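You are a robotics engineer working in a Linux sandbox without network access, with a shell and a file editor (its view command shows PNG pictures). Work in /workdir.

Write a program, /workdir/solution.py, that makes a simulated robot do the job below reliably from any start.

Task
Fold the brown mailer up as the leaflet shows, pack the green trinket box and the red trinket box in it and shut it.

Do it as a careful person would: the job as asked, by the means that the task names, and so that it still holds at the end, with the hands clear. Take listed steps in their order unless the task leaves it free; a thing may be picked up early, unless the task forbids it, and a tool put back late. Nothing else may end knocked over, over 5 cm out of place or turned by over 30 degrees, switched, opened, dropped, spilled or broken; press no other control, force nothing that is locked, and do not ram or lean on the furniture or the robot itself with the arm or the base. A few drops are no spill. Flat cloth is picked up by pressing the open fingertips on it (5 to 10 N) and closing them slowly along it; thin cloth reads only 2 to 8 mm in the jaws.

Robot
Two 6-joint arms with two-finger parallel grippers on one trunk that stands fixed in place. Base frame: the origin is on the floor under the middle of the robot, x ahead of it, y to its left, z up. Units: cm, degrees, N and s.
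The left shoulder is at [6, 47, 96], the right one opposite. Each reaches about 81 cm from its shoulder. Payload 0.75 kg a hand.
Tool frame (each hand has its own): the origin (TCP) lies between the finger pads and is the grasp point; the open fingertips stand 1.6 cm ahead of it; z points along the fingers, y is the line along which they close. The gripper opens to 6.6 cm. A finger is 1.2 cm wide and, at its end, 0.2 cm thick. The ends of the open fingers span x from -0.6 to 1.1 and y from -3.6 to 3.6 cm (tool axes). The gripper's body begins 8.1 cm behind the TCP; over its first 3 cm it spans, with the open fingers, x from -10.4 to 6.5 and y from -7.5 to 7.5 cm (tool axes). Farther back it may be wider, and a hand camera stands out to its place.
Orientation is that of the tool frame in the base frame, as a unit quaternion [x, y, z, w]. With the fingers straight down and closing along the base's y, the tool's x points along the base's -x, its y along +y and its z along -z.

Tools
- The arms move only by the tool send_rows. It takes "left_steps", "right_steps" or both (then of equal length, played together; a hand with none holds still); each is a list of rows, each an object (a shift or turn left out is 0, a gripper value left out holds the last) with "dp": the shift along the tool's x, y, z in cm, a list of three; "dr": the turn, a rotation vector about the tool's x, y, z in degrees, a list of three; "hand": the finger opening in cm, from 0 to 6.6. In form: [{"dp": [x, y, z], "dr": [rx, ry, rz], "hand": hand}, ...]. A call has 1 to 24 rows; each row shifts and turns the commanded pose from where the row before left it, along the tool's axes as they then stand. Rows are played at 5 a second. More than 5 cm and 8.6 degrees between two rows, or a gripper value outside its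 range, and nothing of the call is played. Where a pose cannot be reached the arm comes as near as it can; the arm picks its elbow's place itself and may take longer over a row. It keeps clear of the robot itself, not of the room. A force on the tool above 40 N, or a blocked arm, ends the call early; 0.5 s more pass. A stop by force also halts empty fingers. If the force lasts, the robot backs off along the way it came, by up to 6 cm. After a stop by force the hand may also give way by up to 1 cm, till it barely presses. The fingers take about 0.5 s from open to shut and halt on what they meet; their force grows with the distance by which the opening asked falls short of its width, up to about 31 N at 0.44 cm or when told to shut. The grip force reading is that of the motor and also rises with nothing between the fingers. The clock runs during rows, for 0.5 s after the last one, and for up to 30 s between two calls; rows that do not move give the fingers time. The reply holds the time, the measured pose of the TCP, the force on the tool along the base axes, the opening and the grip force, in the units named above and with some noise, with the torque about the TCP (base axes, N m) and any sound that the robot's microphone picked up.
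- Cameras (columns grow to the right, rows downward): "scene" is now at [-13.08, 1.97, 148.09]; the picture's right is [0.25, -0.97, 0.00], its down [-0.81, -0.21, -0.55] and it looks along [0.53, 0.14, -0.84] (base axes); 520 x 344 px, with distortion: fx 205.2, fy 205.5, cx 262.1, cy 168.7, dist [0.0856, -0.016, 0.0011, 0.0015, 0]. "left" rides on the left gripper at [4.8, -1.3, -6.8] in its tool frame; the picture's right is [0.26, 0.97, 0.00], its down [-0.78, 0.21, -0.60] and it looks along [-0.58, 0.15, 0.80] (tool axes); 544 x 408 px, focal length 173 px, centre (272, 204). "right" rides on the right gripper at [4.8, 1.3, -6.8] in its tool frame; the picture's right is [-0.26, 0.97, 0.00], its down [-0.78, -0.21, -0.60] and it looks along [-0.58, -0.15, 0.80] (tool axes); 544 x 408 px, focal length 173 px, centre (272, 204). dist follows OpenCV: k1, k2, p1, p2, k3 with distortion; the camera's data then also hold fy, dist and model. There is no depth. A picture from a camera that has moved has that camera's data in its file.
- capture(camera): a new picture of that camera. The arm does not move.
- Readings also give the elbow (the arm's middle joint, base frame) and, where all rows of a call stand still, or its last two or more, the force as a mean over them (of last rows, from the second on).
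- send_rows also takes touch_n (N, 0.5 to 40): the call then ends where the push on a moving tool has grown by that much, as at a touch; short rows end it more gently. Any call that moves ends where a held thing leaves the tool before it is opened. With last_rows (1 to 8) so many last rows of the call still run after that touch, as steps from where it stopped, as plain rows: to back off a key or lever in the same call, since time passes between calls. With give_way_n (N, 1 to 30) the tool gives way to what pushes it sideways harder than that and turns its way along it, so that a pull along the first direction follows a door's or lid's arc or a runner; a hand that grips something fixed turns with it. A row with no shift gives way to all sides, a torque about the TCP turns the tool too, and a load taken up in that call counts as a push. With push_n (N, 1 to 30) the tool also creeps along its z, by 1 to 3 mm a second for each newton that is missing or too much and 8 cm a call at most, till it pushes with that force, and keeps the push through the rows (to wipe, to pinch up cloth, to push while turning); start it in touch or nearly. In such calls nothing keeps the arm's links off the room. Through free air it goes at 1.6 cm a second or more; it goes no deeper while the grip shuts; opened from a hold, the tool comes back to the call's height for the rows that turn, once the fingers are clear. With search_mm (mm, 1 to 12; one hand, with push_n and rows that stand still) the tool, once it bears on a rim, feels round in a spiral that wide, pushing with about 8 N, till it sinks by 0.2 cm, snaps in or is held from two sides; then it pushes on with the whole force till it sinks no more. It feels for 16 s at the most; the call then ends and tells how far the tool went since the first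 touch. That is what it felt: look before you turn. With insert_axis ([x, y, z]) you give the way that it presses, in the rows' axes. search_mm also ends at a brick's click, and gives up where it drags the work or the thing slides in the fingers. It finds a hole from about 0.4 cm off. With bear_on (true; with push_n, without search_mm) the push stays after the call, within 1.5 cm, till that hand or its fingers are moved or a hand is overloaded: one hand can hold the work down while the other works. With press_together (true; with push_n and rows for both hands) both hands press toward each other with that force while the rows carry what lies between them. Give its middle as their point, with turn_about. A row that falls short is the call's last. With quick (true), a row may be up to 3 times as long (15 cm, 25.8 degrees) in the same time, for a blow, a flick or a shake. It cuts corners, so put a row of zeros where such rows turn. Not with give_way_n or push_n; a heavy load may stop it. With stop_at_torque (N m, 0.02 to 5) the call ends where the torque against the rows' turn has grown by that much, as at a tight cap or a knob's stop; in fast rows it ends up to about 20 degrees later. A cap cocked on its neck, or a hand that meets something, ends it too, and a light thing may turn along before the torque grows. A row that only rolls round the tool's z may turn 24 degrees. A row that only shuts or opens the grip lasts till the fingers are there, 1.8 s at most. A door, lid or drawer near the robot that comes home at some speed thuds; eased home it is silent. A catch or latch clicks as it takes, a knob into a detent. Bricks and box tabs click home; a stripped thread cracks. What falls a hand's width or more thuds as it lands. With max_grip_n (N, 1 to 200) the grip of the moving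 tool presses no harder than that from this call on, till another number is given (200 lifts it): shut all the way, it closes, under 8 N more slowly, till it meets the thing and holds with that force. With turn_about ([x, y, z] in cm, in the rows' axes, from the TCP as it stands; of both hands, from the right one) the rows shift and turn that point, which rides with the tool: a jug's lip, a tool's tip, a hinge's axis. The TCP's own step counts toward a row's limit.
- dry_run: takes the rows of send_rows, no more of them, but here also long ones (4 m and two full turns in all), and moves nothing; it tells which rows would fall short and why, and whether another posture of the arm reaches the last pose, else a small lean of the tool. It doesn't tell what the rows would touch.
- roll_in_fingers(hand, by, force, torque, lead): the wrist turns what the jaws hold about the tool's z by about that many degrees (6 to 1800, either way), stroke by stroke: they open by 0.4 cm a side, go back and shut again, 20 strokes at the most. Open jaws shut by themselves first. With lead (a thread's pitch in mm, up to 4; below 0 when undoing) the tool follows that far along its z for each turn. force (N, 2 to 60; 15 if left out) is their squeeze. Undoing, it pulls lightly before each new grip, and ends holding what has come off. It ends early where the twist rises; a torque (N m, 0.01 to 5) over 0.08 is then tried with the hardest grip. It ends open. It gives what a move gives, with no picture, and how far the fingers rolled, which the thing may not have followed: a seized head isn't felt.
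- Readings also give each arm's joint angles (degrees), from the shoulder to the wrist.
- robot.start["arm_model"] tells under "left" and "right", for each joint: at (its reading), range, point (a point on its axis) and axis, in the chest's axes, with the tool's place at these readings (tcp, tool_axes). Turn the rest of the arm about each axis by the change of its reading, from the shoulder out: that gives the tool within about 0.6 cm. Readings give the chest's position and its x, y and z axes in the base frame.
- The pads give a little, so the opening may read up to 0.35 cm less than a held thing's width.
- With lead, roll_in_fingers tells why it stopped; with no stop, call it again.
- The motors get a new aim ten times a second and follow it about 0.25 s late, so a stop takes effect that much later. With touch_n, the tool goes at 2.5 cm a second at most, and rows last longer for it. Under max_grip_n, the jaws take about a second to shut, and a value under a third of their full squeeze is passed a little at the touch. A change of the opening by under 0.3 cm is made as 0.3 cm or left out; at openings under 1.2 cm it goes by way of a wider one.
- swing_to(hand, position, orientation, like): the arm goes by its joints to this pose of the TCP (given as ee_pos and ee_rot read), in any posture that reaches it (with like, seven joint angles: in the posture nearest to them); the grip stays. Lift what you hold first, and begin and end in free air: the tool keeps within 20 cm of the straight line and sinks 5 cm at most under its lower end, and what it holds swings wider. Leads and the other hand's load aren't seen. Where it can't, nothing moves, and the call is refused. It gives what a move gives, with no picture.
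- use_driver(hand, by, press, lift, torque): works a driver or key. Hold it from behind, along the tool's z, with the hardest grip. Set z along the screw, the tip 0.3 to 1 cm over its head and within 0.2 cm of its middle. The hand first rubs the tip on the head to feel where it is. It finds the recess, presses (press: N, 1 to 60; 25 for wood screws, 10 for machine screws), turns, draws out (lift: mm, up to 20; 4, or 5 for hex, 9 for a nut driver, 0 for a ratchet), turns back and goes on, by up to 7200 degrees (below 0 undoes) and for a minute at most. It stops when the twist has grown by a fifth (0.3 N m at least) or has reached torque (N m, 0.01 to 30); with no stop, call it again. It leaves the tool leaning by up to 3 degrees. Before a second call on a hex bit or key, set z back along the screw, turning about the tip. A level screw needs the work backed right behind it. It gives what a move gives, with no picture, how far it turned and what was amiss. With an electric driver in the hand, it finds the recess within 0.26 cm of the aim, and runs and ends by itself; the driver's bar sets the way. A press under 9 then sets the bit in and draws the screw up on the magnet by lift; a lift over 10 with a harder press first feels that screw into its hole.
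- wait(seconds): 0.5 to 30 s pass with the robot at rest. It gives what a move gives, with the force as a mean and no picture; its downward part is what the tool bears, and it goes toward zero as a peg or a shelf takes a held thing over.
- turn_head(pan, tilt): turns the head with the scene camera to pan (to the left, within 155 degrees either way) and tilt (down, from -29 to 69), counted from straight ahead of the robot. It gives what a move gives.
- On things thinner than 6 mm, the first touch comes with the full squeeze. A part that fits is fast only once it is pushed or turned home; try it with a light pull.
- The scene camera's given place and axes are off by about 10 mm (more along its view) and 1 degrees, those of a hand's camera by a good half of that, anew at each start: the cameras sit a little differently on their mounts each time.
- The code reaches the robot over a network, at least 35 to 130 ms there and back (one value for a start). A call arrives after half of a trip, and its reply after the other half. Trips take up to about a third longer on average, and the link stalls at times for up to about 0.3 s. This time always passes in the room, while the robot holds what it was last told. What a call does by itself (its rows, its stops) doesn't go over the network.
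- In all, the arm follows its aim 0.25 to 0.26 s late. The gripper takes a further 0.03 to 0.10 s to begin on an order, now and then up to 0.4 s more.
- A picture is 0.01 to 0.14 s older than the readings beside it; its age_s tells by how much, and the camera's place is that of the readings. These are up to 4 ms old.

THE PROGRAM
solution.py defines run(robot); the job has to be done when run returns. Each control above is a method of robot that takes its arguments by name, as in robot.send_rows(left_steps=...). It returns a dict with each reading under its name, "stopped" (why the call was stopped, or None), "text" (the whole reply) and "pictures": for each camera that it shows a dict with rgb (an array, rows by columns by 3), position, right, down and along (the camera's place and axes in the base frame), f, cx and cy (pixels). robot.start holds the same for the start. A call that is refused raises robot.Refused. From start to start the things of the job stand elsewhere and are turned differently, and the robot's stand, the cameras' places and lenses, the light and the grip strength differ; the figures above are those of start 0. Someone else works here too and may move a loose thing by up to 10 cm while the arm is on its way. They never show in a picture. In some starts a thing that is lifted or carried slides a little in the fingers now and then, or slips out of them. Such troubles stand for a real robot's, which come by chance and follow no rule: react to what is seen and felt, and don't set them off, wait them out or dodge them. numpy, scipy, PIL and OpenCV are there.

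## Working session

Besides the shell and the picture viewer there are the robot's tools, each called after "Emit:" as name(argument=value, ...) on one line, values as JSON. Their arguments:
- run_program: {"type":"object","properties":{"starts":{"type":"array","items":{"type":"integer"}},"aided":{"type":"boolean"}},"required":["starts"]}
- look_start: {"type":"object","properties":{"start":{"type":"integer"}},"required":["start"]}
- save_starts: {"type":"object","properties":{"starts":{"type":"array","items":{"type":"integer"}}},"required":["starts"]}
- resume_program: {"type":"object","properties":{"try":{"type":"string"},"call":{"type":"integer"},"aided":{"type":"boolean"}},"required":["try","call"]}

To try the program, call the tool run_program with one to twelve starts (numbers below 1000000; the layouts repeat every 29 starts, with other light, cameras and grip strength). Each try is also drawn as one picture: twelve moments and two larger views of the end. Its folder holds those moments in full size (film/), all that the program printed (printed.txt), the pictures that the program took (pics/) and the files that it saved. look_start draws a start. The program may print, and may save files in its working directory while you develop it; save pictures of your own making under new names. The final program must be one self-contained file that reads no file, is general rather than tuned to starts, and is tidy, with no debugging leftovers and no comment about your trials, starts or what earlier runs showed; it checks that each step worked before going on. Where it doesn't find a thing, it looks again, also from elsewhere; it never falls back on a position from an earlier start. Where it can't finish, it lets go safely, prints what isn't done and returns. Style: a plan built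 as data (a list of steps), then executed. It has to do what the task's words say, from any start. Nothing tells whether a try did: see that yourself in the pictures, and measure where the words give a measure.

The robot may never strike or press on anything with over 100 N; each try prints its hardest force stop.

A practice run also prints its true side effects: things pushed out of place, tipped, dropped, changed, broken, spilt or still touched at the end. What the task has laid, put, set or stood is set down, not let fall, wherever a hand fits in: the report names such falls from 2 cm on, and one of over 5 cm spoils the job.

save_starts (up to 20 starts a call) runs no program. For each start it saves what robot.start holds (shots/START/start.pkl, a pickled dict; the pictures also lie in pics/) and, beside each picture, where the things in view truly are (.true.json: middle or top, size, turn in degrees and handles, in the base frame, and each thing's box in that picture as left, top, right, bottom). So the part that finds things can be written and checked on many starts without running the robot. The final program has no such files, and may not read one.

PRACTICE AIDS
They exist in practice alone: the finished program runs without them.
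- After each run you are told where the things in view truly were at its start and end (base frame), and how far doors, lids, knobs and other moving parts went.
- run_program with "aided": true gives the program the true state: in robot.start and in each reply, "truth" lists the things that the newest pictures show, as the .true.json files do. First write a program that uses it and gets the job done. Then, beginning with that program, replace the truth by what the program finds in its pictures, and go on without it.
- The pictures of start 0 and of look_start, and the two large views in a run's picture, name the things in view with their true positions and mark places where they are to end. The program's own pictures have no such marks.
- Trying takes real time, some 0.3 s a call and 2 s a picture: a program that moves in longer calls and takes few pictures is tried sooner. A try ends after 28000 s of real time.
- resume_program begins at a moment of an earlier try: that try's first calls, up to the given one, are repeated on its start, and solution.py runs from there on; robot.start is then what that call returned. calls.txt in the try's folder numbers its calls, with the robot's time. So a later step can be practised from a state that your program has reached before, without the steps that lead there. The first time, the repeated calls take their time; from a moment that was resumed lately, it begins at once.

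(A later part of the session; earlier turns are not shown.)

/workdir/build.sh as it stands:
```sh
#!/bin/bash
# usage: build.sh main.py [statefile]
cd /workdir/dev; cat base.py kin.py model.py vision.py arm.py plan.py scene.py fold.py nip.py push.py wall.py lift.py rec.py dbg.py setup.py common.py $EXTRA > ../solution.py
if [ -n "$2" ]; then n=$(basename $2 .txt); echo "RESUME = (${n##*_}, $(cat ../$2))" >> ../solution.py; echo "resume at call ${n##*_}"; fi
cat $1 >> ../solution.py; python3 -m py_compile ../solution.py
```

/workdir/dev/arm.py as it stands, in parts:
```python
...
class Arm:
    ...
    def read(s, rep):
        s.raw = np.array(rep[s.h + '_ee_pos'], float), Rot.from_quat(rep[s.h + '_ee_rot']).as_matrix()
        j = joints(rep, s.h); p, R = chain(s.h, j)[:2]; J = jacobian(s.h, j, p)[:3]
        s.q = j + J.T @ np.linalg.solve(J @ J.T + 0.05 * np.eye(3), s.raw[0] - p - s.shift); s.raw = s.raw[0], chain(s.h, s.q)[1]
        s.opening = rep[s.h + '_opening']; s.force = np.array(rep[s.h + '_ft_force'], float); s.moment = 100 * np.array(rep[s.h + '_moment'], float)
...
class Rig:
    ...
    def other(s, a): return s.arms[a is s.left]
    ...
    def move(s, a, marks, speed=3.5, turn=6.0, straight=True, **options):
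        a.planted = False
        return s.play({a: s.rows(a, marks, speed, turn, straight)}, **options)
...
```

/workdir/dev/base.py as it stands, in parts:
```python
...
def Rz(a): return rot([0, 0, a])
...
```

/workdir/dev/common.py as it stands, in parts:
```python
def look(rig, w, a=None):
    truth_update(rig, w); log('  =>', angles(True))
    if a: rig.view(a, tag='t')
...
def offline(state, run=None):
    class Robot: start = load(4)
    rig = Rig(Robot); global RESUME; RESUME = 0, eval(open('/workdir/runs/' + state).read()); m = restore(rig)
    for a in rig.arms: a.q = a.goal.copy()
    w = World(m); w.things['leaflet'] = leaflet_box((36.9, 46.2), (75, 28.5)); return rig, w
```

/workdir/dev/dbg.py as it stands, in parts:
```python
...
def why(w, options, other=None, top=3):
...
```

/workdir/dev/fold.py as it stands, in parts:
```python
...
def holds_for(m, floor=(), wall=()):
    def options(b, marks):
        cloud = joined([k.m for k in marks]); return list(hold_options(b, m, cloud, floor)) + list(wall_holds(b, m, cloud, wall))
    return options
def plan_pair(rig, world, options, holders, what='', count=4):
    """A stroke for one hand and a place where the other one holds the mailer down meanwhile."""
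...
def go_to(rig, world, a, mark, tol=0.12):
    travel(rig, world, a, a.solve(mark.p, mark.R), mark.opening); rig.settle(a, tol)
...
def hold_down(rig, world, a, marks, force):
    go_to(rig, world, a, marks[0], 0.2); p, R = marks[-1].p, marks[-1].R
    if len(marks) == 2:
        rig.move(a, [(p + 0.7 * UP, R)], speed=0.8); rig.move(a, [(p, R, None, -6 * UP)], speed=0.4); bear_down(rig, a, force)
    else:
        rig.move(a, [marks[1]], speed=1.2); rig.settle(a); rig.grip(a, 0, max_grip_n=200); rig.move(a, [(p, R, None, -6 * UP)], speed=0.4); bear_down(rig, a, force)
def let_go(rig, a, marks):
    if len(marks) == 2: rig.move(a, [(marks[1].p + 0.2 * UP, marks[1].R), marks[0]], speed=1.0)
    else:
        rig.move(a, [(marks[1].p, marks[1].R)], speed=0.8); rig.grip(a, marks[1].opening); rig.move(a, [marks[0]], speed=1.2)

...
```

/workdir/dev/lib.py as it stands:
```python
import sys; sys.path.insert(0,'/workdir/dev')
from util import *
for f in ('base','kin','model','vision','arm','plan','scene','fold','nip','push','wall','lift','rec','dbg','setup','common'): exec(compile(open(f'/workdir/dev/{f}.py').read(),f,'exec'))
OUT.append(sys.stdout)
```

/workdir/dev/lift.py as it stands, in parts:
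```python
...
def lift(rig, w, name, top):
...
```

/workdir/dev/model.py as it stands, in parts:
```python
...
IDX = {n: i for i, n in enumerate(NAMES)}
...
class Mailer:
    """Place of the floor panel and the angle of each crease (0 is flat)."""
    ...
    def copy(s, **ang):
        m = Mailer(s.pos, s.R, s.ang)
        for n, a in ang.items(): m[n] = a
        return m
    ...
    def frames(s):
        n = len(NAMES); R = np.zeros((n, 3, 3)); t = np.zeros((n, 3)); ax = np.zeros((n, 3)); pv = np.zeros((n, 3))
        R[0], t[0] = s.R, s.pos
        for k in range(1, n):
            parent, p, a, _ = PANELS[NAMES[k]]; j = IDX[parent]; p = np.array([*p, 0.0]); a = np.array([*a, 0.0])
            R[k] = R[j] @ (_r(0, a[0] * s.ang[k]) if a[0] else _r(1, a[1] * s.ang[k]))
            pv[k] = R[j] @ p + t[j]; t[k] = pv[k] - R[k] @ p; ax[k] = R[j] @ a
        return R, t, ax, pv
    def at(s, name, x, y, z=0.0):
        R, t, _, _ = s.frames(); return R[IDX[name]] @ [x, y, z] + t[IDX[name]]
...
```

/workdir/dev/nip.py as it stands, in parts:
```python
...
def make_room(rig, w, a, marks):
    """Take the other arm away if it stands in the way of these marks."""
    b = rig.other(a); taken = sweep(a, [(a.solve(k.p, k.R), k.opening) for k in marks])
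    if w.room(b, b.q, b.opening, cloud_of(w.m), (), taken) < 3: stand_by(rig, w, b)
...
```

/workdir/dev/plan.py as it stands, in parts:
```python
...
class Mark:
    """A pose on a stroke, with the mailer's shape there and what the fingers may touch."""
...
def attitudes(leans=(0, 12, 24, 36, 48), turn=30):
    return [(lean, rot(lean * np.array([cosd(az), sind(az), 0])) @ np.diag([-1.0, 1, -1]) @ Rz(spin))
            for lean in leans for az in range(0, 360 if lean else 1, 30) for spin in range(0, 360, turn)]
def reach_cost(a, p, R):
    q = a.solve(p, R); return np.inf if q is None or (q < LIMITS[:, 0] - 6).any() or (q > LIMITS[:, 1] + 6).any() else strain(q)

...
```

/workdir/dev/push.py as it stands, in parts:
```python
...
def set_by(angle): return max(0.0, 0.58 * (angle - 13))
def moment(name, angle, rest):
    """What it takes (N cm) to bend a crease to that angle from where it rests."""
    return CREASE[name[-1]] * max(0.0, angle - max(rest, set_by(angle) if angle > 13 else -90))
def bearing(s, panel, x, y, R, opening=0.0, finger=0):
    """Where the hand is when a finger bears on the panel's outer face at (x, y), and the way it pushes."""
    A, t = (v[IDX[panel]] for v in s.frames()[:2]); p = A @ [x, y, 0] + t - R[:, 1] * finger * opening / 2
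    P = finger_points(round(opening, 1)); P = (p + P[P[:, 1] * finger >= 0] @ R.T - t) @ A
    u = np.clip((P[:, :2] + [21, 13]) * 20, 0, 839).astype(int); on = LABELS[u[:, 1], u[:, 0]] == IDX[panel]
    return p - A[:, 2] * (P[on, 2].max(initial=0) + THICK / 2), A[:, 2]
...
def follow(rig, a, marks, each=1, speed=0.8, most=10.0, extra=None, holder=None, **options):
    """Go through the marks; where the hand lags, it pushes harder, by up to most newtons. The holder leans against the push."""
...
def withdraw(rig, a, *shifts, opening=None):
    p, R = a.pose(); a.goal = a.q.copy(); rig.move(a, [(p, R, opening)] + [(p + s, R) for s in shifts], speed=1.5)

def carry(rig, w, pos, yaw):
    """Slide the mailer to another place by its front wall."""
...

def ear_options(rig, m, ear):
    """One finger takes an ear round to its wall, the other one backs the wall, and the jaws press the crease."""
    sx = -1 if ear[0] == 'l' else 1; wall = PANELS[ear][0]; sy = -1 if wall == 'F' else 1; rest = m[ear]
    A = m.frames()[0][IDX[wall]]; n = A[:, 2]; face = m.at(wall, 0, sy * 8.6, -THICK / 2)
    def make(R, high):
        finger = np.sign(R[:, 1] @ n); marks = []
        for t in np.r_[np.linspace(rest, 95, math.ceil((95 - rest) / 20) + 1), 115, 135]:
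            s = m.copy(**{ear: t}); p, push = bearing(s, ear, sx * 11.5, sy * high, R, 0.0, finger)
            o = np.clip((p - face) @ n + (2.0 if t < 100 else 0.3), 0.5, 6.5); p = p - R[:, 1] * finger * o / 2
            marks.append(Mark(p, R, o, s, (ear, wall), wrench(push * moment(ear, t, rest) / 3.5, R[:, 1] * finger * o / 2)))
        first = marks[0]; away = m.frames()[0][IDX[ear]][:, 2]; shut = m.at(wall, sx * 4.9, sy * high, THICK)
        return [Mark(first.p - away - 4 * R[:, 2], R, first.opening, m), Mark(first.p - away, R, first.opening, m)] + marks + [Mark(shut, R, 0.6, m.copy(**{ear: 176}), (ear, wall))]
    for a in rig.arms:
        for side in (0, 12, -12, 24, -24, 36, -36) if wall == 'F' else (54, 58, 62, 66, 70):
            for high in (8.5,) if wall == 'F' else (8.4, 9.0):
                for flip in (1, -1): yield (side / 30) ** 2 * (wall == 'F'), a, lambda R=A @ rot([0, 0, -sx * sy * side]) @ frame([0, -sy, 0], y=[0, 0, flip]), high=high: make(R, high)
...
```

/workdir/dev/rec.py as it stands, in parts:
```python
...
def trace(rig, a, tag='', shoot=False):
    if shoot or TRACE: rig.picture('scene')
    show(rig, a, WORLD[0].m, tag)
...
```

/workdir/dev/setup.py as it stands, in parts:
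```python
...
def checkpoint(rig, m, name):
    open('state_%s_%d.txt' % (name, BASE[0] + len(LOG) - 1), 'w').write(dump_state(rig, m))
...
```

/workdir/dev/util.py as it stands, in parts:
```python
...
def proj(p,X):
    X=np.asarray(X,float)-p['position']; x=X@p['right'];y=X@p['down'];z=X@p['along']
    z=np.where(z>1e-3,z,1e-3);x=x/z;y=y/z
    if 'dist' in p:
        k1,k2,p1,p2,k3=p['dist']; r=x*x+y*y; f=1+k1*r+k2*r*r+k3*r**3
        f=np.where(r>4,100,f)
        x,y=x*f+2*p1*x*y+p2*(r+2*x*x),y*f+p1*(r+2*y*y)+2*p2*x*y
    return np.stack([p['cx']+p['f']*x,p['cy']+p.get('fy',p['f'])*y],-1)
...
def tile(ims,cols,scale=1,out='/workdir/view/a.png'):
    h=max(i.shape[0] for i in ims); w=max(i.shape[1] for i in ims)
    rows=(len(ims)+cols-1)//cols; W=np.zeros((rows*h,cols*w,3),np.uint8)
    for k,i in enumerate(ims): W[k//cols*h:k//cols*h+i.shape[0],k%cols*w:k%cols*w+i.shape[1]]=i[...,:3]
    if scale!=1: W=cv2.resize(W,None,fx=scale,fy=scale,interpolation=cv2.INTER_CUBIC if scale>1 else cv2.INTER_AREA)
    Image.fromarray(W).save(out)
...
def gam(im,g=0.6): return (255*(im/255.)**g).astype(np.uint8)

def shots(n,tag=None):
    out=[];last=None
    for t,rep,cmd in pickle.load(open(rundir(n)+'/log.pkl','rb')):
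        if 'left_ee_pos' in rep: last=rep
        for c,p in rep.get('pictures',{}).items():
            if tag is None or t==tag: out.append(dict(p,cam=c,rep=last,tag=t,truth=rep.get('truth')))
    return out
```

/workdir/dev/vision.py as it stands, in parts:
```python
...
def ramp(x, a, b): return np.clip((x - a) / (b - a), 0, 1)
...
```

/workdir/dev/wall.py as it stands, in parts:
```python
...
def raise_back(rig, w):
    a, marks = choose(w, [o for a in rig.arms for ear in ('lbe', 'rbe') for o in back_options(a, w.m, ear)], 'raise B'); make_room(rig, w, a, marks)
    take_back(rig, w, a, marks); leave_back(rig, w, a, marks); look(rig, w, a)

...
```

Emit:
resume_program(try="027_start4", call=247, aided=true)

```text
start 4: the program ran to its end; ended at 315 s after 68 calls; force stops 0; side effects: none; picture: runs/028_start4/film.png
truly, at the start (base frame, cm): brown mailer middle [36.8, 13.6, 74.1], turned -76.0 degrees; green trinket box middle [57.3, -11.4, 75.7], turned 76.0 degrees; brown mailer inside top [37.2, 13.7, 74.3], turned -76.0 degrees; red trinket box middle [59.2, -4.3, 75.7], turned 76.0 degrees; brown mailer front wall middle [28.8, 11.6, 74.1], turned to 0.0 degrees (shut 90.0, open 0.0); brown mailer left front ear middle [26.4, 21.8, 74.1], turned to -0.0 degrees (shut 90.0, open 0.0); brown mailer left outer wall middle [34.2, 24.3, 74.1], turned to -0.0 degrees (shut 90.0, open 0.0); brown mailer left wall top middle [33.5, 27.2, 74.1], turned to 0.0 degrees (shut 90.0, open 0.0); brown mailer left inner wall middle [32.8, 30.0, 74.1], turned to 0.0 degrees (shut 90.0, open 0.0); brown mailer back wall middle [44.9, 15.6, 74.1], turned to -0.0 degrees (shut 90.0, open 0.0); brown mailer left back ear middle [42.3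, 25.7, 74.1], turned to 0.0 degrees (shut 90.0, open 0.0); brown mailer right front ear middle [31.4, 1.5, 74.1], turned to -0.0 degrees (shut 90.0, open 0.0); brown mailer right outer wall middle [39.5, 2.9, 74.1], turned to -0.0 degrees (shut 90.0, open 0.0); brown mailer right wall top middle [40.2, 0.0, 74.1], turned to 0.0 degrees (shut 90.0, open 0.0); brown mailer right back ear middle [47.3, 5.4, 74.1], turned to 0.0 degrees (shut 90.0, open 0.0); brown mailer lid middle [52.8, 17.5, 74.1], turned to -0.0 degrees (shut 90.0, open 0.0)
truly, at the end (base frame, cm): brown mailer middle [36.3, 8.0, 74.2], turned -72.0 degrees; green trinket box middle [57.3, -11.4, 75.7], turned 76.0 degrees; brown mailer inside top [36.7, 8.1, 74.3], turned -72.0 degrees; red trinket box middle [59.2, -4.3, 75.7], turned 76.0 degrees; brown mailer left back ear middle [39.2, 17.3, 77.7], turned to 88.0 degrees (shut 90.0, open 0.0); brown mailer left lid wing middle [46.0, 20.6, 82.2], turned to 0.3 degrees (shut 90.0, open 0.0); brown mailer left outer wall middle [33.0, 18.4, 74.2], turned to 0.4 degrees (shut 90.0, open 0.0); brown mailer left wall top middle [32.1, 21.3, 74.2], turned to -0.0 degrees (shut 90.0, open 0.0); brown mailer back wall middle [43.4, 10.2, 76.1], turned to 47.7 degrees (shut 90.0, open 0.0); brown mailer left front ear middle [26.5, 15.4, 76.6], turned to -34.0 degrees (shut 90.0, open 0.0); brown mailer lid middle [48.7, 11.9, 82.1], turned to -0.2 degrees (shut 90.0, open 0.0); brown mailer left inner wall middle [31.2, 24.1, 74.2], turned to -0.0 degrees (shut 90.0, open 0.0); brown mailer front wall middle [30.8, 6.2, 76.8], turned to 86.6 degrees (shut 90.0, open 0.0); brown mailer tuck flap middle [53.7, 13.5, 87.9], turned to -0.0 degrees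 (shut 90.0, open 0.0); brown mailer right back ear middle [45.1, 0.5, 77.2], turned to 44.4 degrees (shut 90.0, open 0.0); brown mailer right lid wing middle [51.5, 3.2, 82.2], turned to 0.2 degrees (shut 90.0, open 0.0)
truly, parts that move: brown mailer front wall turns from 90 (shut) to 0 (open) degrees: 0 at the start, 0 to 87.1 on the way, 86.6 at the end; brown mailer left front ear turns from 90 (shut) to 0 (open) degrees: -0 at the start, -34.1 to -0 on the way, -34 at the end; brown mailer left outer wall turns from 90 (shut) to 0 (open) degrees: -0 at the start, -0 to 1.7 on the way, 0.4 at the end; brown mailer left wall top turns from 90 (shut) to 0 (open) degrees: 0 at the start, 0 to 0 on the way, -0 at the end; brown mailer left inner wall turns from 90 (shut) to 0 (open) degrees: 0 at the start, 0 to 0 on the way, -0 at the end; brown mailer back wall turns from 90 (shut) to 0 (open) degrees: -0 at the start, -0.1 to 92.5 on the way, 47.7 at the end; brown mailer left back ear turns from 90 (shut) to 0 (open) degrees: 0 at the start, 0 to 172 on the way, 88 at the end; brown mailer right front ear turns from 90 (shut) to 0 (open) degrees: -0 at the start, -34.1 to -0 on the way, -34 at the end
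```

```bash
cd /workdir && cat runs/028_start4/out.txt
```

```text
plan fold rbe right cost 5.00 gaps -0.23 0.51 z [-0.91  0.01 -0.41] x [ 0.41  0.03 -0.91] hold [-8.   1.3  1.5] [ 0.    0.64 -0.77]
grip l256 [-8.1 7.2 4.4] e[0 -1 0] F[2 2 1] o0.2 g33 F=87 lbe=89 lfe=-34 |35.4 7.6 -72
follow x[0 0 0] l258 [-8.1 7.2 4.4] e[-1 -1 -1] F[-2 5 17] o0.2 g33 
follow x[0 0 0] l260 [-8.0 5.8 4.5] e[0 -6 -2] F[1 5 11] o0.2 g33 B=8 |34.6 7.3 -73
follow x[1 2 0] l262 [-8.1 5.1 4.6] e[-1 -4 -2] F[3 2 10] o0.2 g33 B=17
follow x[1 2 1] l264 [-8.1 4.4 4.5] e[-1 -1 -1] F[3 1 10] o0.2 g33 B=26
follow x[2 3 1] l266 [-8.1 3.8 4.4] e[-1 1 1] F[1 -1 10] o0.2 g33 B=35
follow x[2 3 1] l268 [-8.1 3.2 4.1] e[-1 2 3] F[0 -1 10] o0.2 g34 B=44 lbe=90
follow x[3 2 -1] l270 [-7.9 2.6 3.7] e[1 4 5] F[-4 -5 23] o0.2 g33 B=53 lbe=92
follow x[3 2 -3] l272 [-8.0 1.6 2.7] e[0 -1 2] F[-2 -4 16] o0.2 g32 B=70
follow x[4 2 -4] l274 [-8.1 0.9 1.0] e[-1 -4 -6] F[1 -4 12] o0.2 g33 B=92 |34.6 7.3 -74
hold l276 [-8.0 1.5 1.0] e[0 0 -1] F[-4 -4 17] o0.2 g34 
follow x[0 0 0] r285 [11.7 8.3 3.6] e[2 2 1] F[-1 7 -3] o1.1 g0 
follow x[0 -1 0] r287 [11.4 7.2 3.5] e[-1 -1 0] F[1 0 -1] o2.8 g0 rbe=8
follow x[0 0 0] r289 [11.2 6.9 3.6] e[2 2 1] F[1 4 -3] o4.0 g0 rbe=18
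follow x[0 -1 0] r291 [9.7 5.8 3.4] e[-6 -4 -1] F[1 6 -4] o4.9 g0 rbe=61
follow x[1 -1 0] r293 [9.3 5.9 3.5] e[0 0 0] F[4 -2 0] o5.4 g0 rbe=72
follow x[1 0 0] r295 [8.9 6.5 3.7] e[8 8 2] F[7 -3 2] o5.7 g0 rbe=79
follow x[0 -2 0] r297 [8.7 6.5 3.5] e[18 15 1] F[7 7 -4] o3.7 g0  |34.6 7.3 -74 t1
follow x[-1 -4 0] r299 [8.2 7.2 3.8] e[25 19 3] F[13 -4 3] o3.1 g0 lo=2 |34.8 7.5 -72 t1
follow x[-3 -5 0] r301 [7.3 7.7 3.5] e[24 16 0] F[16 -6 6] o0.6 g0 lbe=90 |35.5 8.1 -69
pinch r303 [7.1 7.6 3.4] e[22 15 -1] F[13 -3 4] o0.0 g26  |35.7 8.3 -68
follow x[0 0 0] r305 [9.4 6.1 3.5] e[2 2 0] F[-2 5 -4] o5.4 g0 lbe=95 rbe=45 |33.9 7.8 -80
  => B=48 F=87 lbe=88 lfe=-34 rbe=44 |36.3 8.0 -72
```

```bash
cd /workdir && ls runs/028_start4/pics | head -40 && python3 - <<'EOF'
exec(open('/workdir/dev/lib.py').read())
S=[s for s in shots(28) if s['cam']=='scene']
print(len(S))
ims=[]
for i in (13,15,17,18,19,21):
    p=S[i]; c=proj(p,[36,6,78]).astype(int); ims.append(gam(p['rgb'][c[1]-55:c[1]+45,c[0]-60:c[0]+75],0.6))
tile(ims,3,3.6)
EOF
```

```text
285_left.json
285_left.png
286_scene.json
286_scene.png
295_scene.json
295_scene.png
297_scene.json
297_scene.png
299_scene.json
299_scene.png
301_scene.json
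301_scene.png
303_scene.json
303_scene.png
305_scene.json
305_scene.png
307_scene.json
307_scene.png
309_scene.json
309_scene.png
311_scene.json
311_scene.png
313_scene.json
313_scene.png
315_scene.json
315_scene.png
324_scene.json
324_scene.png
326_scene.json
326_scene.png
328_scene.json
328_scene.png
330_scene.json
330_scene.png
332_scene.json
332_scene.png
334_scene.json
334_scene.png
336_scene.json
336_scene.png
25
```

View /workdir/view/a.png

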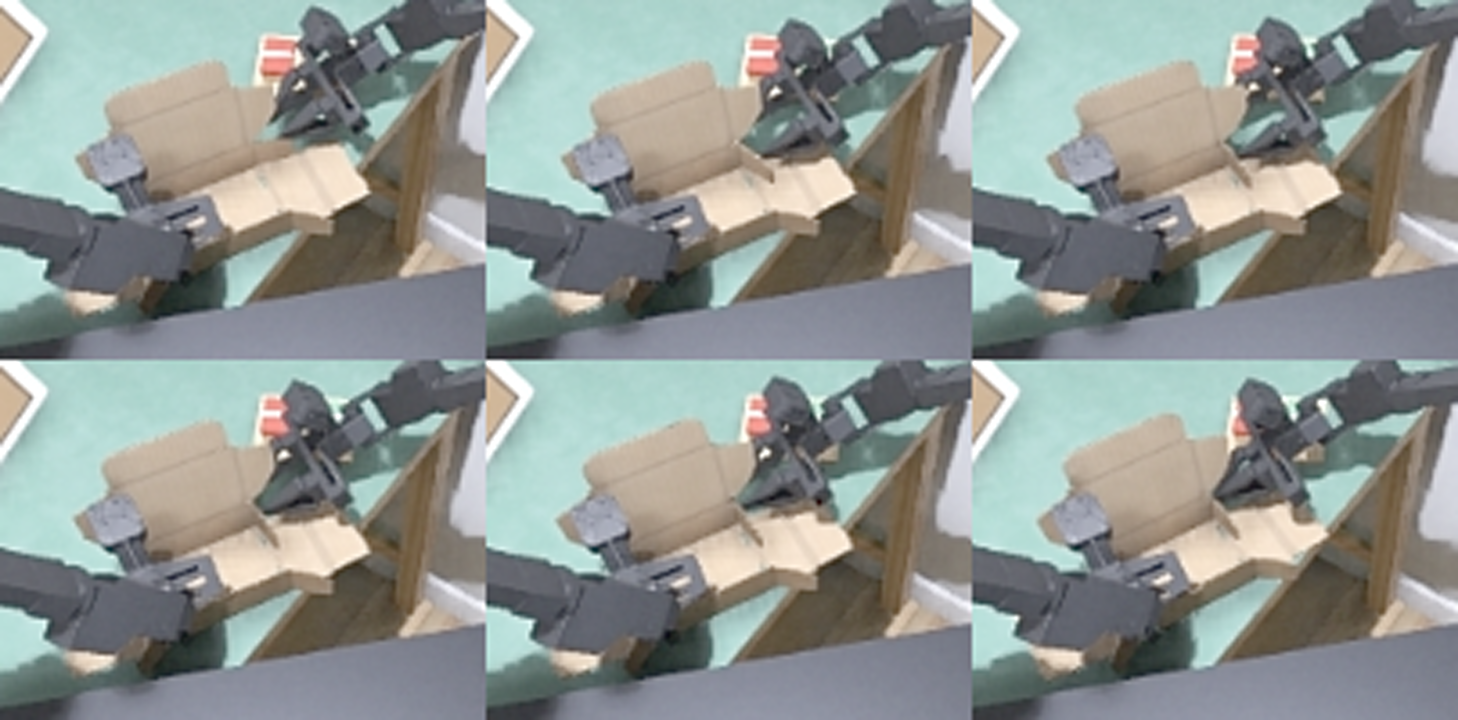

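View /workdir/runs/028_start4/film.png

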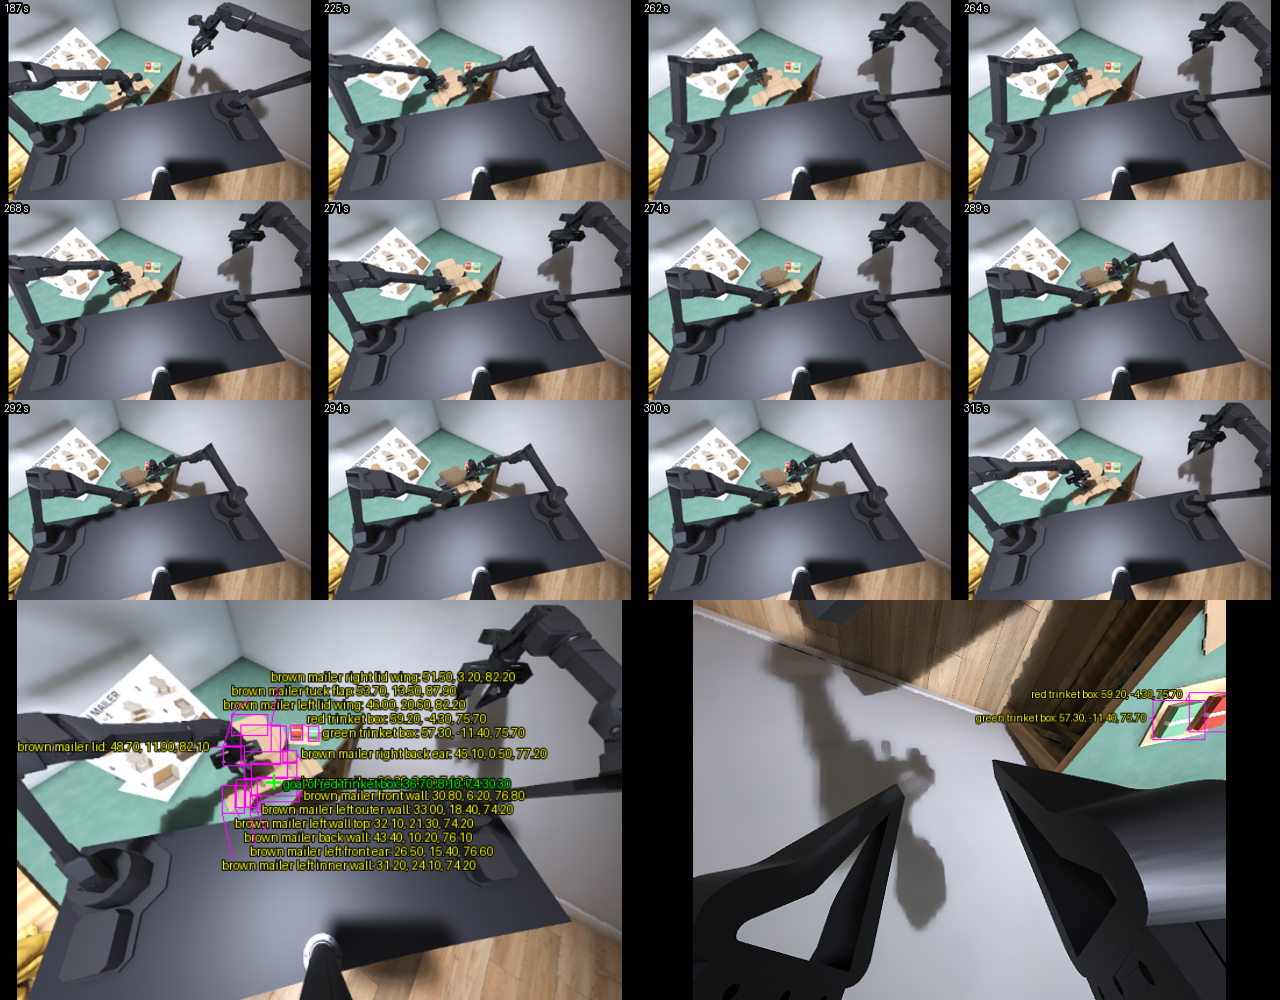

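```bash
cd /workdir
python3 - <<'EOF'
import re
s=open('/workdir/dev/push.py').read()
i=s.index('def ear_options')
s=s[:i]+'''def ear_options(rig, m, ear, top):
    """The shut fingers take an ear round by its outer face."""
    sx = -1 if ear[0] == 'l' else 1; sy = -1 if ear[1] == 'f' else 1; rest = m[ear]; angles = np.linspace(rest, top, math.ceil((top - rest) / 18) + 1)
    shapes = [m.copy(**{ear: t}) for t in angles]; normals = [s.frames()[0][IDX[ear]][:, 2] for s in shapes]; spot = sx * 11.7, sy * 8.1
    def make(R):
        marks = []
        for t, s in zip(angles, shapes):
            p, push = bearing(s, ear, *spot, R); marks.append(Mark(p, R, 0, s, (ear,), push * moment(ear, t, rest) / 3.7))
        start = marks[0].p - 0.8 * normals[0]
        return [Mark(start - 4 * R[:, 2], R, 0, m), Mark(start, R, 0, m)] + marks
    for lean, R in attitudes((0, 14, 28, 42, 54, 64), 45):
        away = max(-R[:, 2] @ n for n in normals)
        for a in rig.arms if away < 0.45 else ():
            e = max(reach_cost(a, s.at(ear, *spot), R) for s in (shapes[0], shapes[-1]))
            if e < 3: yield (lean / 70) ** 2 + 3 * max(0, away) ** 2 + e, a, lambda R=R: make(R), e
def plan_ear(rig, w, ear, top=135):
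    m = w.m; sx = -1 if ear[0] == 'l' else 1
    return plan_pair(rig, w, ear_options(rig, m, ear, top), holds_for(m, [(0.08 * abs(x - 1), -sx * x, y) for x in (-1, 2, 5) for y in (-2, 1)], [(0.4 + 0.1 * x, -sx * x) for x in (2.2, 4.2, 6)] * (ear[1] == 'f')), 'fold ' + ear)
def fold_ear(rig, w, ear, top=135):
    a, marks, hold, _ = plan_ear(rig, w, ear, top); b = rig.other(a); make_room(rig, w, b, hold); hold_down(rig, w, b, hold, 22)
    trace(rig, b, 'hold'); go_to(rig, w, a, marks[0]); rig.move(a, [marks[1]], speed=1.5); follow(rig, a, marks[2:], most=5, holder=b)
    back = [k for k in marks[-2:1:-1] if k.m[ear] > set_by(top) - 25]
    follow(rig, a, [Mark(k.p, k.R, 0, k.m, (), k.load * ramp(-i, 1 - len(back), 1)) for i, k in enumerate(back)], each=9, speed=1.5, holder=b)
    withdraw(rig, a, -5 * marks[0].R[:, 2]); let_go(rig, b, hold); look(rig, w, a)
'''
open('/workdir/dev/push.py','w').write(s)
EOF
cat > /tmp/a.py <<'EOF'
exec(open('/workdir/dev/lib.py').read())
import time
rig,w=offline('028_start4/'+glob.glob('/workdir/runs/028_start4/state_rbe*')[0].split('/')[-1]); print(w.m)
for pos,yaw in (((36.3,8),-72),((38,4),-85),((35,3),-85),((38,2),-70)):
  for ear,r in (('rbe',0),('lfe',-34),('rfe',-34)):
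    w.m=Mailer([*pos,74.14],Rz(yaw),w.m.ang).copy(**{ear:r}); t=time.time()
    try: plan_ear(rig,w,ear)
    except Trouble as e: print(e); why(w,list(ear_options(rig,w.m,ear,135)))
    print(pos,yaw,'%.1fs'%(time.time()-t))
EOF
python3 /tmp/a.py; ls runs/028_start4/
```

```text
F=87 B=48 lfe=-34 lbe=88 rfe=-34 rbe=44 | [35.52  7.97 74.14] -71.2
no room for both hands to fold rbe
   0 reachable; {'r0far': 12, 'r0q1': 2}
(36.3, 8) -72 0.4s
plan fold lfe left cost 1.59 gaps 0.43 0.91 z [ 0.  0. -1.] x [-0.45  0.89  0.  ] hold [5.   1.   0.46] [-0.46 -0.1  -0.88]
(36.3, 8) -72 1.8s
plan fold rfe right cost 2.07 gaps 0.22 0.80 z [ 0.  0. -1.] x [-0.89 -0.45  0.  ] hold [-5.   -2.    0.35] [ 0.23 -0.07 -0.97]
(36.3, 8) -72 6.8s
no room for both hands to fold rbe
   29 reachable; {'r1q5': 1, 'r0q5': 1, 'r1q1': 7, 'r0q1': 7}
    right c0.7 s1.0 gap -0.71 mark 10 body-T z[-0.6 -0.3 -0.7] x[0.6 -0.8 -0.2]
    right c0.8 s0.8 gap -0.78 mark 1 table z[-0.6 -0.3 -0.7] x[-0.6 0.8 0.2]
    right c1.2 s0.0 gap -0.92 mark 1 table z[-0.8 0.1 -0.6] x[0.4 -0.7 -0.6]
(38, 4) -85 0.8s
plan fold lfe left cost 1.75 gaps 0.31 0.76 z [ 0.  0. -1.] x [ 0.64 -0.77  0.  ] hold [5.   1.   0.31] [-0.2   0.14 -0.97]
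(38, 4) -85 1.6s
plan fold rfe right cost 1.53 gaps 0.40 0.81 z [ 0.02  0.24 -0.97] x [-0.76 -0.62 -0.17] hold [-5.   -2.    0.36] [ 0.2  -0.14 -0.97]
(38, 4) -85 3.2s
no room for both hands to fold rbe
   43 reachable; {'r0q1': 7, 'r0q5': 1}
    right c0.6 s0.0 gap -0.71 mark 10 body-T z[-0.6 -0.3 -0.7] x[0.6 -0.8 -0.2]
    right c0.7 s0.1 gap -0.78 mark 1 table z[-0.6 -0.3 -0.7] x[-0.6 0.8 0.2]
    right c0.6 s0.0 gap -0.91 mark 1 table z[-0.6 -0.3 -0.7] x[-0.5 -0.5 0.6]
(35, 3) -85 0.8s
plan fold lfe left cost 1.73 gaps 0.31 0.77 z [ 0.  0. -1.] x [ 0.64 -0.77  0.  ] hold [5.   1.   0.31] [-0.2   0.14 -0.97]
(35, 3) -85 2.2s
plan fold rfe right cost 2.23 gaps 0.35 0.93 z [ 0.  0. -1.] x [-0.09 -1.    0.  ] hold [-5.   -2.    0.44] [ 0.47 -0.04 -0.88]
(35, 3) -85 3.7s
no room for both hands to fold rbe
   0 reachable; {'r0q1': 12, 'r0far': 6}
(38, 2) -70 0.3s
plan fold lfe left cost 1.57 gaps 0.42 0.99 z [ 0.  0. -1.] x [-0.42  0.91  0.  ] hold [5.   1.   0.46] [-0.46 -0.08 -0.88]
(38, 2) -70 1.9s
plan fold rfe right cost 2.01 gaps 0.42 0.73 z [ 0.  0. -1.] x [-0.34 -0.94  0.  ] hold [-5.   -2.    0.44] [ 0.44 -0.16 -0.88]
(38, 2) -70 4.1s
calls.txt
film
film.png
log.pkl
out.txt
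pics
printed.txt
solution.py
state_rbe_315.txt
```

```bash
cd /workdir && python3 - <<'EOF'
s=open('/workdir/dev/push.py').read()
s=s.replace("normals = [s.frames()[0][IDX[ear]][:, 2] for s in shapes]; spot = sx * 11.7, sy * 8.1","normals = [s.frames()[0][IDX[ear]][:, 2] for s in shapes]; spot = (sx * 11.7, -8.1) if sy < 0 else (sx * 11.9, 9.2)")
s=s.replace("start = marks[0].p - 0.8 * normals[0]","start = marks[0].p - 0.7 * normals[0]")
s=s.replace("attitudes((0, 14, 28, 42, 54, 64), 45)","attitudes((0, 14, 28, 42, 54, 64), 30)")
open('/workdir/dev/push.py','w').write(s)
EOF
cat > /tmp/a.py <<'EOF'
exec(open('/workdir/dev/lib.py').read())
import time
rig,w=offline('028_start4/state_rbe_315.txt'); print(w.m)
for pos,yaw in (((36.3,8),-72),((38,4),-85),((35,3),-85),((35,3),-95),((35,6),-90)):
  for ear,r in (('rbe',0),('rbe',44)):
    w.m=Mailer([*pos,74.14],Rz(yaw),w.m.ang).copy(**{ear:r}); t=time.time()
    try: plan_ear(rig,w,ear)
    except Trouble as e: print(e); why(w,list(ear_options(rig,w.m,ear,135)))
    print(pos,yaw,'%.1fs'%(time.time()-t))
EOF
python3 /tmp/a.py
```

```text
F=87 B=48 lfe=-34 lbe=88 rfe=-34 rbe=44 | [35.52  7.97 74.14] -71.2
no room for both hands to fold rbe
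   0 reachable; {'r0far': 9, 'r0q1': 2}
(36.3, 8) -72 0.4s
plan fold rbe right cost 1.57 gaps 0.36 1.00 z [-0.64  0.21 -0.74] x [-0.62 -0.71  0.33] hold [-2.   -2.    0.35] [ 0.16 -0.18 -0.97]
(36.3, 8) -72 0.8s
plan fold rbe right cost 2.92 gaps 0.16 1.00 z [-0.61 -0.28 -0.74] x [-0.37 -0.73  0.58] hold [-2.   -2.    0.24] [ 0.  0. -1.]
(38, 4) -85 0.6s
plan fold rbe right cost 1.42 gaps 0.39 0.97 z [-0.67  0.06 -0.74] x [ 0.29 -0.9  -0.33] hold [-2.   -2.    0.24] [ 0.  0. -1.]
(38, 4) -85 0.7s
plan fold rbe right cost 2.46 gaps 0.16 1.00 z [-0.61 -0.28 -0.74] x [-0.37 -0.73  0.58] hold [-2.   -2.    0.24] [ 0.  0. -1.]
(35, 3) -85 0.6s
plan fold rbe right cost 1.45 gaps 0.39 0.97 z [-0.67  0.06 -0.74] x [ 0.29 -0.9  -0.33] hold [-2.   -2.    0.24] [ 0.  0. -1.]
(35, 3) -85 1.1s
plan fold rbe right cost 2.98 gaps 0.12 1.00 z [-0.81 -0.07 -0.59] x [ 0.55 -0.45 -0.7 ] hold [-2.   -2.    0.24] [ 0.  0. -1.]
(35, 3) -95 0.6s
plan fold rbe right cost 1.41 gaps 0.35 1.00 z [-0.47 -0.04 -0.88] x [-0.72 -0.56  0.41] hold [-2.   -2.    0.35] [ 0.22 -0.1  -0.97]
(35, 3) -95 1.1s
plan fold rbe right cost 3.26 gaps 0.08 1.00 z [-0.41 -0.23 -0.88] x [-0.05  0.97 -0.23] hold [-2.   -2.    0.24] [ 0.  0. -1.]
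(35, 6) -90 0.5s
plan fold rbe right cost 1.30 gaps 0.39 1.00 z [-0.47  0.   -0.88] x [-0.76 -0.5   0.41] hold [-2.   -2.    0.35] [ 0.21 -0.12 -0.97]
(35, 6) -90 0.9s
```

```bash
cd /workdir && cat > dev/e15.py <<'EOF'
def main(rig, w):
    raise_back(rig, w); checkpoint(rig, w.m, 'B')
    carry(rig, w, (37, 3.5), -86); checkpoint(rig, w.m, 'carried')
    for ear in ('rbe', 'rfe', 'lfe'):
        fold_ear(rig, w, ear); checkpoint(rig, w.m, ear)
EOF
./build.sh e15.py runs/027_start4/state_lbe_247.txt
```

```text
resume at call 247
```

Emit:
resume_program(try="027_start4", call=247, aided=true)

```text
start 4: the program ran to its end; ended at 409 s after 165 calls; force stops 0; side effects: none; picture: runs/029_start4/film.png
truly, at the start (base frame, cm): brown mailer middle [36.8, 13.6, 74.1], turned -76.0 degrees; green trinket box middle [57.3, -11.4, 75.7], turned 76.0 degrees; brown mailer inside top [37.2, 13.7, 74.3], turned -76.0 degrees; red trinket box middle [59.2, -4.3, 75.7], turned 76.0 degrees; brown mailer front wall middle [28.8, 11.6, 74.1], turned to 0.0 degrees (shut 90.0, open 0.0); brown mailer left front ear middle [26.4, 21.8, 74.1], turned to -0.0 degrees (shut 90.0, open 0.0); brown mailer left outer wall middle [34.2, 24.3, 74.1], turned to -0.0 degrees (shut 90.0, open 0.0); brown mailer left wall top middle [33.5, 27.2, 74.1], turned to 0.0 degrees (shut 90.0, open 0.0); brown mailer left inner wall middle [32.8, 30.0, 74.1], turned to 0.0 degrees (shut 90.0, open 0.0); brown mailer back wall middle [44.9, 15.6, 74.1], turned to -0.0 degrees (shut 90.0, open 0.0); brown mailer left back ear middle [42.3, 25.7, 74.1], turned to 0.0 degrees (shut 90.0, open 0.0); brown mailer right front ear middle [31.4, 1.5, 74.1], turned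 to -0.0 degrees (shut 90.0, open 0.0); brown mailer right outer wall middle [39.5, 2.9, 74.1], turned to -0.0 degrees (shut 90.0, open 0.0); brown mailer right wall top middle [40.2, 0.0, 74.1], turned to 0.0 degrees (shut 90.0, open 0.0); brown mailer right back ear middle [47.3, 5.4, 74.1], turned to 0.0 degrees (shut 90.0, open 0.0); brown mailer lid middle [52.8, 17.5, 74.1], turned to -0.0 degrees (shut 90.0, open 0.0)
truly, at the end (base frame, cm): brown mailer middle [37.7, 3.6, 74.1], turned -88.0 degrees; green trinket box middle [57.3, -11.4, 75.7], turned 76.0 degrees; brown mailer inside top [38.1, 3.6, 74.3], turned -88.0 degrees; brown mailer right front ear middle [33.9, -5.3, 77.3], turned to 72.2 degrees (shut 90.0, open 0.0); brown mailer right outer wall middle [38.1, -7.4, 74.2], turned to 0.1 degrees (shut 90.0, open 0.0); brown mailer left front ear middle [33.4, 11.9, 77.3], turned to 79.0 degrees (shut 90.0, open 0.0); brown mailer back wall middle [45.6, 3.8, 75.7], turned to 35.1 degrees (shut 90.0, open 0.0); brown mailer right wall top middle [38.2, -10.4, 74.2], turned to -0.1 degrees (shut 90.0, open 0.0); brown mailer front wall middle [31.3, 3.4, 76.7], turned to 72.9 degrees (shut 90.0, open 0.0); brown mailer left outer wall middle [37.4, 14.6, 74.2], turned to 0.0 degrees (shut 90.0, open 0.0); brown mailer left wall top middle [37.3, 17.6, 74.2], turned to 0.1 degrees (shut 90.0, open 0.0); brown mailer left inner wall middle [37.2, 20.5, 74.2], turned to 0.0 degrees (shut 90.0, open 0.0); brown mailer right inner wall middle [38.3, -13.3, 74.2], turned to -0.1 degrees (shut 90.0, open 0.0); brown mailer left back ear middle [43.8, 11.8, 77.6], turned to 87.8 degrees (shut 90.0, open 0.0); brown mailer right lid wing middle [52.6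, -5.1, 80.4], turned to 0.2 degrees (shut 90.0, open 0.0); brown mailer lid middle [52.2, 4.0, 80.3], turned to -0.3 degrees (shut 90.0, open 0.0)
truly, parts that move: brown mailer front wall turns from 90 (shut) to 0 (open) degrees: 0 at the start, 0 to 92.5 on the way, 72.9 at the end; brown mailer left front ear turns from 90 (shut) to 0 (open) degrees: -0 at the start, -34 to 153.4 on the way, 79 at the end; brown mailer left outer wall turns from 90 (shut) to 0 (open) degrees: -0 at the start, -0 to 0.7 on the way, 0 at the end; brown mailer left wall top turns from 90 (shut) to 0 (open) degrees: 0 at the start, 0 to 0.1 on the way, 0.1 at the end; brown mailer left inner wall turns from 90 (shut) to 0 (open) degrees: 0 at the start, 0 to 0 on the way, 0 at the end; brown mailer back wall turns from 90 (shut) to 0 (open) degrees: -0 at the start, -0 to 92.5 on the way, 35.1 at the end; brown mailer left back ear turns from 90 (shut) to 0 (open) degrees: 0 at the start, 0 to 93.8 on the way, 87.8 at the end; brown mailer right front ear turns from 90 (shut) to 0 (open) degrees: -0 at the start, -34 to 142.6 on the way, 72.2 at the end
```

```bash
cd /workdir && cat runs/029_start4/out.txt; ls runs/029_start4
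```

```text
plan raise B left cost 1.04 gap 0.51 z [-0.   -0.5  -0.87] x [-0.   -0.87  0.5 ]
grip l257 [-8.3 7.3 4.4] e[-1 0 -1] F[1 0 0] o0.2 g33 F=87 lbe=89 lfe=-34 |35.5 7.7 -72
follow x[0 0 0] l259 [-8.2 7.3 4.3] e[-2 0 -1] F[-2 5 19] o0.2 g33 
follow x[1 0 0] l261 [-8.1 5.8 4.5] e[-1 -6 -2] F[2 6 11] o0.2 g32 B=8 |34.6 7.3 -72
follow x[1 2 1] l263 [-8.1 5.1 4.5] e[-1 -4 -2] F[3 3 11] o0.2 g33 B=17
follow x[2 2 1] l265 [-8.2 4.5 4.5] e[-2 -1 -1] F[2 0 12] o0.2 g33 B=26
follow x[2 3 1] l267 [-8.2 3.8 4.4] e[-2 1 1] F[2 0 9] o0.2 g33 B=35
follow x[3 3 1] l269 [-8.1 3.1 4.1] e[-1 2 3] F[1 -1 10] o0.2 g33 B=44
follow x[4 3 -1] l271 [-8.0 2.6 3.7] e[0 3 5] F[-5 -3 22] o0.2 g33 B=53 lbe=92
follow x[5 2 -3] l273 [-7.8 1.6 2.7] e[2 -1 2] F[-2 -5 18] o0.2 g33 B=71 lbe=94 |34.5 7.3 -74
follow x[4 2 -4] l275 [-8.1 0.9 1.0] e[-1 -4 -6] F[1 -4 13] o0.2 g33 B=92 lbe=91
  => B=41 F=87 lbe=88 lfe=-34 |36.0 8.1 -73
plan carry left cost 0.24 gap 1.00 z [ 0.    0.06 -1.  ] x [-1. -0.  0.]
grip l290 [-2.4 -6.0 3.5] e[0 -1 0] F[1 0 0] o0.2 g33 rfe=-34 |35.8 8.1 -73
  => B=40 F=86 lbe=88 lfe=-34 rfe=-34 |37.7 3.5 -87
plan fold rbe right cost 2.64 gaps 0.17 1.00 z [-0.6  -0.3  -0.74] x [-0.72  0.61  0.33] hold [-2.   -2.    0.24] [ 0.  0. -1.]
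hold l302 [-2.2 -2.2 0.2] e[0 0 0] F[5 3 21] o0.0 g24 
follow x[0 0 0] r310 [12.0 9.7 1.2] e[1 3 0] F[-2 7 -2] o0.0 g26 
follow x[1 -1 1] r312 [11.9 8.4 2.6] e[-1 2 0] F[-3 7 -3] o0.0 g25 B=43 rbe=11
follow x[1 -2 1] r314 [11.5 7.3 3.7] e[-1 0 0] F[-1 8 -3] o0.0 g26 B=47 rbe=26
follow x[2 -2 1] r316 [10.7 6.5 4.4] e[-3 -2 0] F[-2 7 -3] o0.0 g26 B=49 rbe=48
follow x[2 -2 1] r318 [9.6 5.8 5.1] e[-5 -4 1] F[0 3 -4] o0.0 g26 rbe=74
follow x[3 -2 1] r320 [8.6 5.3 5.3] e[-4 -6 0] F[3 -3 0] o0.0 g26 B=43 rbe=91
follow x[3 -1 1] r322 [7.9 5.8 5.6] e[1 0 2] F[3 -5 2] o0.0 g26 B=41 rbe=100
follow x[2 0 0] r324 [6.8 6.0 5.2] e[1 0 -1] F[4 -6 2] o0.0 g26 B=38 rbe=116
follow x[2 0 0] r326 [6.1 6.6 4.7] e[4 3 -1] F[3 -5 3] o0.0 g26 B=35 rbe=128
follow x[0 0 0] r328 [11.2 7.2 4.7] e[2 5 2] F[0 -1 2] o0.0 g26 rbe=64
  => B=35 F=86 lbe=88 lfe=-34 rbe=64 rfe=-34 |37.6 3.6 -87
plan fold rfe right cost 1.70 gaps 0.30 1.00 z [-0.2   0.13 -0.97] x [-0.55 -0.83 -0.  ] hold [-5.   -2.    0.36] [ 0.2  -0.13 -0.97]
hold l339 [-5.0 -2.1 0.4] e[0 0 0] F[1 1 20] o0.0 g24 
follow x[0 0 0] r345 [10.2 -9.1 2.4] e[1 1 0] F[1 -1 1] o0.0 g26 rfe=-32
follow x[0 0 0] r347 [10.9 -8.1 2.6] e[-1 4 2] F[-4 2 -3] o0.0 g26 rfe=-14
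follow x[1 -1 0] r349 [11.9 -7.0 2.6] e[2 4 1] F[2 -3 1] o0.0 g26 rfe=1
follow x[0 -2 0] r351 [11.9 -6.3 2.7] e[-1 -3 1] F[4 -3 2] o0.0 g26 rfe=10
follow x[0 -1 -1] r353 [11.5 -4.8 2.6] e[-2 -2 -1] F[3 -3 2] o0.0 g26 F=89 rfe=26
follow x[0 -1 -1] r355 [10.8 -3.6 2.7] e[-1 -2 0] F[4 -4 1] o0.0 g25 rfe=45
follow x[0 -1 -1] r357 [10.2 -3.0 2.7] e[-1 -2 -1] F[5 -4 0] o0.0 g26 rfe=57
follow x[1 0 0] r359 [9.3 -2.5 2.8] e[-1 -3 0] F[5 -3 1] o0.0 g26 rfe=80
follow x[1 0 0] r361 [7.9 -2.7 2.9] e[-5 -7 1] F[6 -3 1] o0.0 g26 rfe=112
follow x[1 1 -1] r363 [6.8 -2.8 2.9] e[-5 -7 0] F[6 -3 3] o0.0 g26 rfe=132
follow x[2 3 -1] r365 [5.7 -3.2 2.6] e[-4 -7 -2] F[4 -3 1] o0.0 g26 F=81 rfe=143
follow x[0 0 0] r367 [10.7 -3.4 3.0] e[-2 0 3] F[-3 3 -2] o0.0 g26 rfe=72
  => B=35 F=80 lbe=88 lfe=-34 rbe=64 rfe=72 |37.5 3.7 -87
plan fold lfe left cost 2.11 gaps 0.21 0.86 z [ 0.  0. -1.] x [ 0.83 -0.56  0.  ] hold [5.   1.   0.36] [-0.22 -0.11 -0.97]
hold r381 [5.1 1.0 0.3] e[0 0 0] F[-3 2 22] o0.0 g25 
follow x[0 0 0] l386 [-9.3 -10.1 1.8] e[3 1 0] F[3 2 -3] o0.0 g24 
follow x[-1 -1 1] l388 [-10.5 -9.2 2.0] e[3 3 1] F[5 1 -2] o0.0 g24 lfe=-21
follow x[-3 -2 1] l390 [-11.8 -7.8 2.3] e[-1 3 1] F[1 0 -2] o0.0 g24 F=82 lfe=-4
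follow x[-2 -2 1] l392 [-11.9 -6.7 2.4] e[1 -2 -1] F[-3 -3 2] o0.0 g24 F=86 lfe=6
follow x[-3 -2 1] l394 [-12.1 -5.5 2.6] e[0 0 0] F[-3 -3 2] o0.0 g24 F=88 lfe=18
follow x[-3 -2 1] l396 [-11.7 -4.5 2.8] e[1 -1 0] F[-4 -3 2] o0.0 g24 F=92 lfe=29
follow x[-3 -2 1] l398 [-10.9 -3.7 3.0] e[1 -3 0] F[-5 -4 0] o0.0 g23 lfe=53
follow x[-3 -1 1] l400 [-10.2 -3.1 3.2] e[-3 -5 0] F[-9 -6 4] o0.0 g24 lfe=73
follow x[-1 1 0] l402 [-8.1 -2.7 3.4] e[3 -4 2] F[-5 -3 1] o0.0 g23 lfe=114 |37.8 3.6 -88
follow x[-1 2 -1] l404 [-6.8 -2.7 3.3] e[3 -2 1] F[-6 -1 3] o0.0 g24 lfe=144
follow x[-1 2 -1] l406 [-5.7 -3.3 3.1] e[5 -6 0] F[-5 -2 2] o0.0 g24 F=80 lfe=153
follow x[0 0 0] l408 [-11.4 -4.2 3.0] e[3 2 2] F[3 3 -2] o0.0 g23 F=73 lfe=79
  => B=35 F=73 lbe=88 lfe=79 rbe=64 rfe=72 |37.7 3.6 -88
calls.txt
film
film.png
log.pkl
out.txt
pics
printed.txt
solution.py
state_B_282.txt
state_carried_296.txt
state_lfe_412.txt
state_rbe_332.txt
state_rfe_371.txt
```

```bash
cd /workdir
cat > dev/e15.py <<'EOF'
def main(rig, w):
    for i in range(2):
        lift(rig, w, 'ri', 82); checkpoint(rig, w.m, 'ri')
EOF
./build.sh e15.py runs/029_start4/state_lfe_412.txt
```

```text
resume at call 412
```

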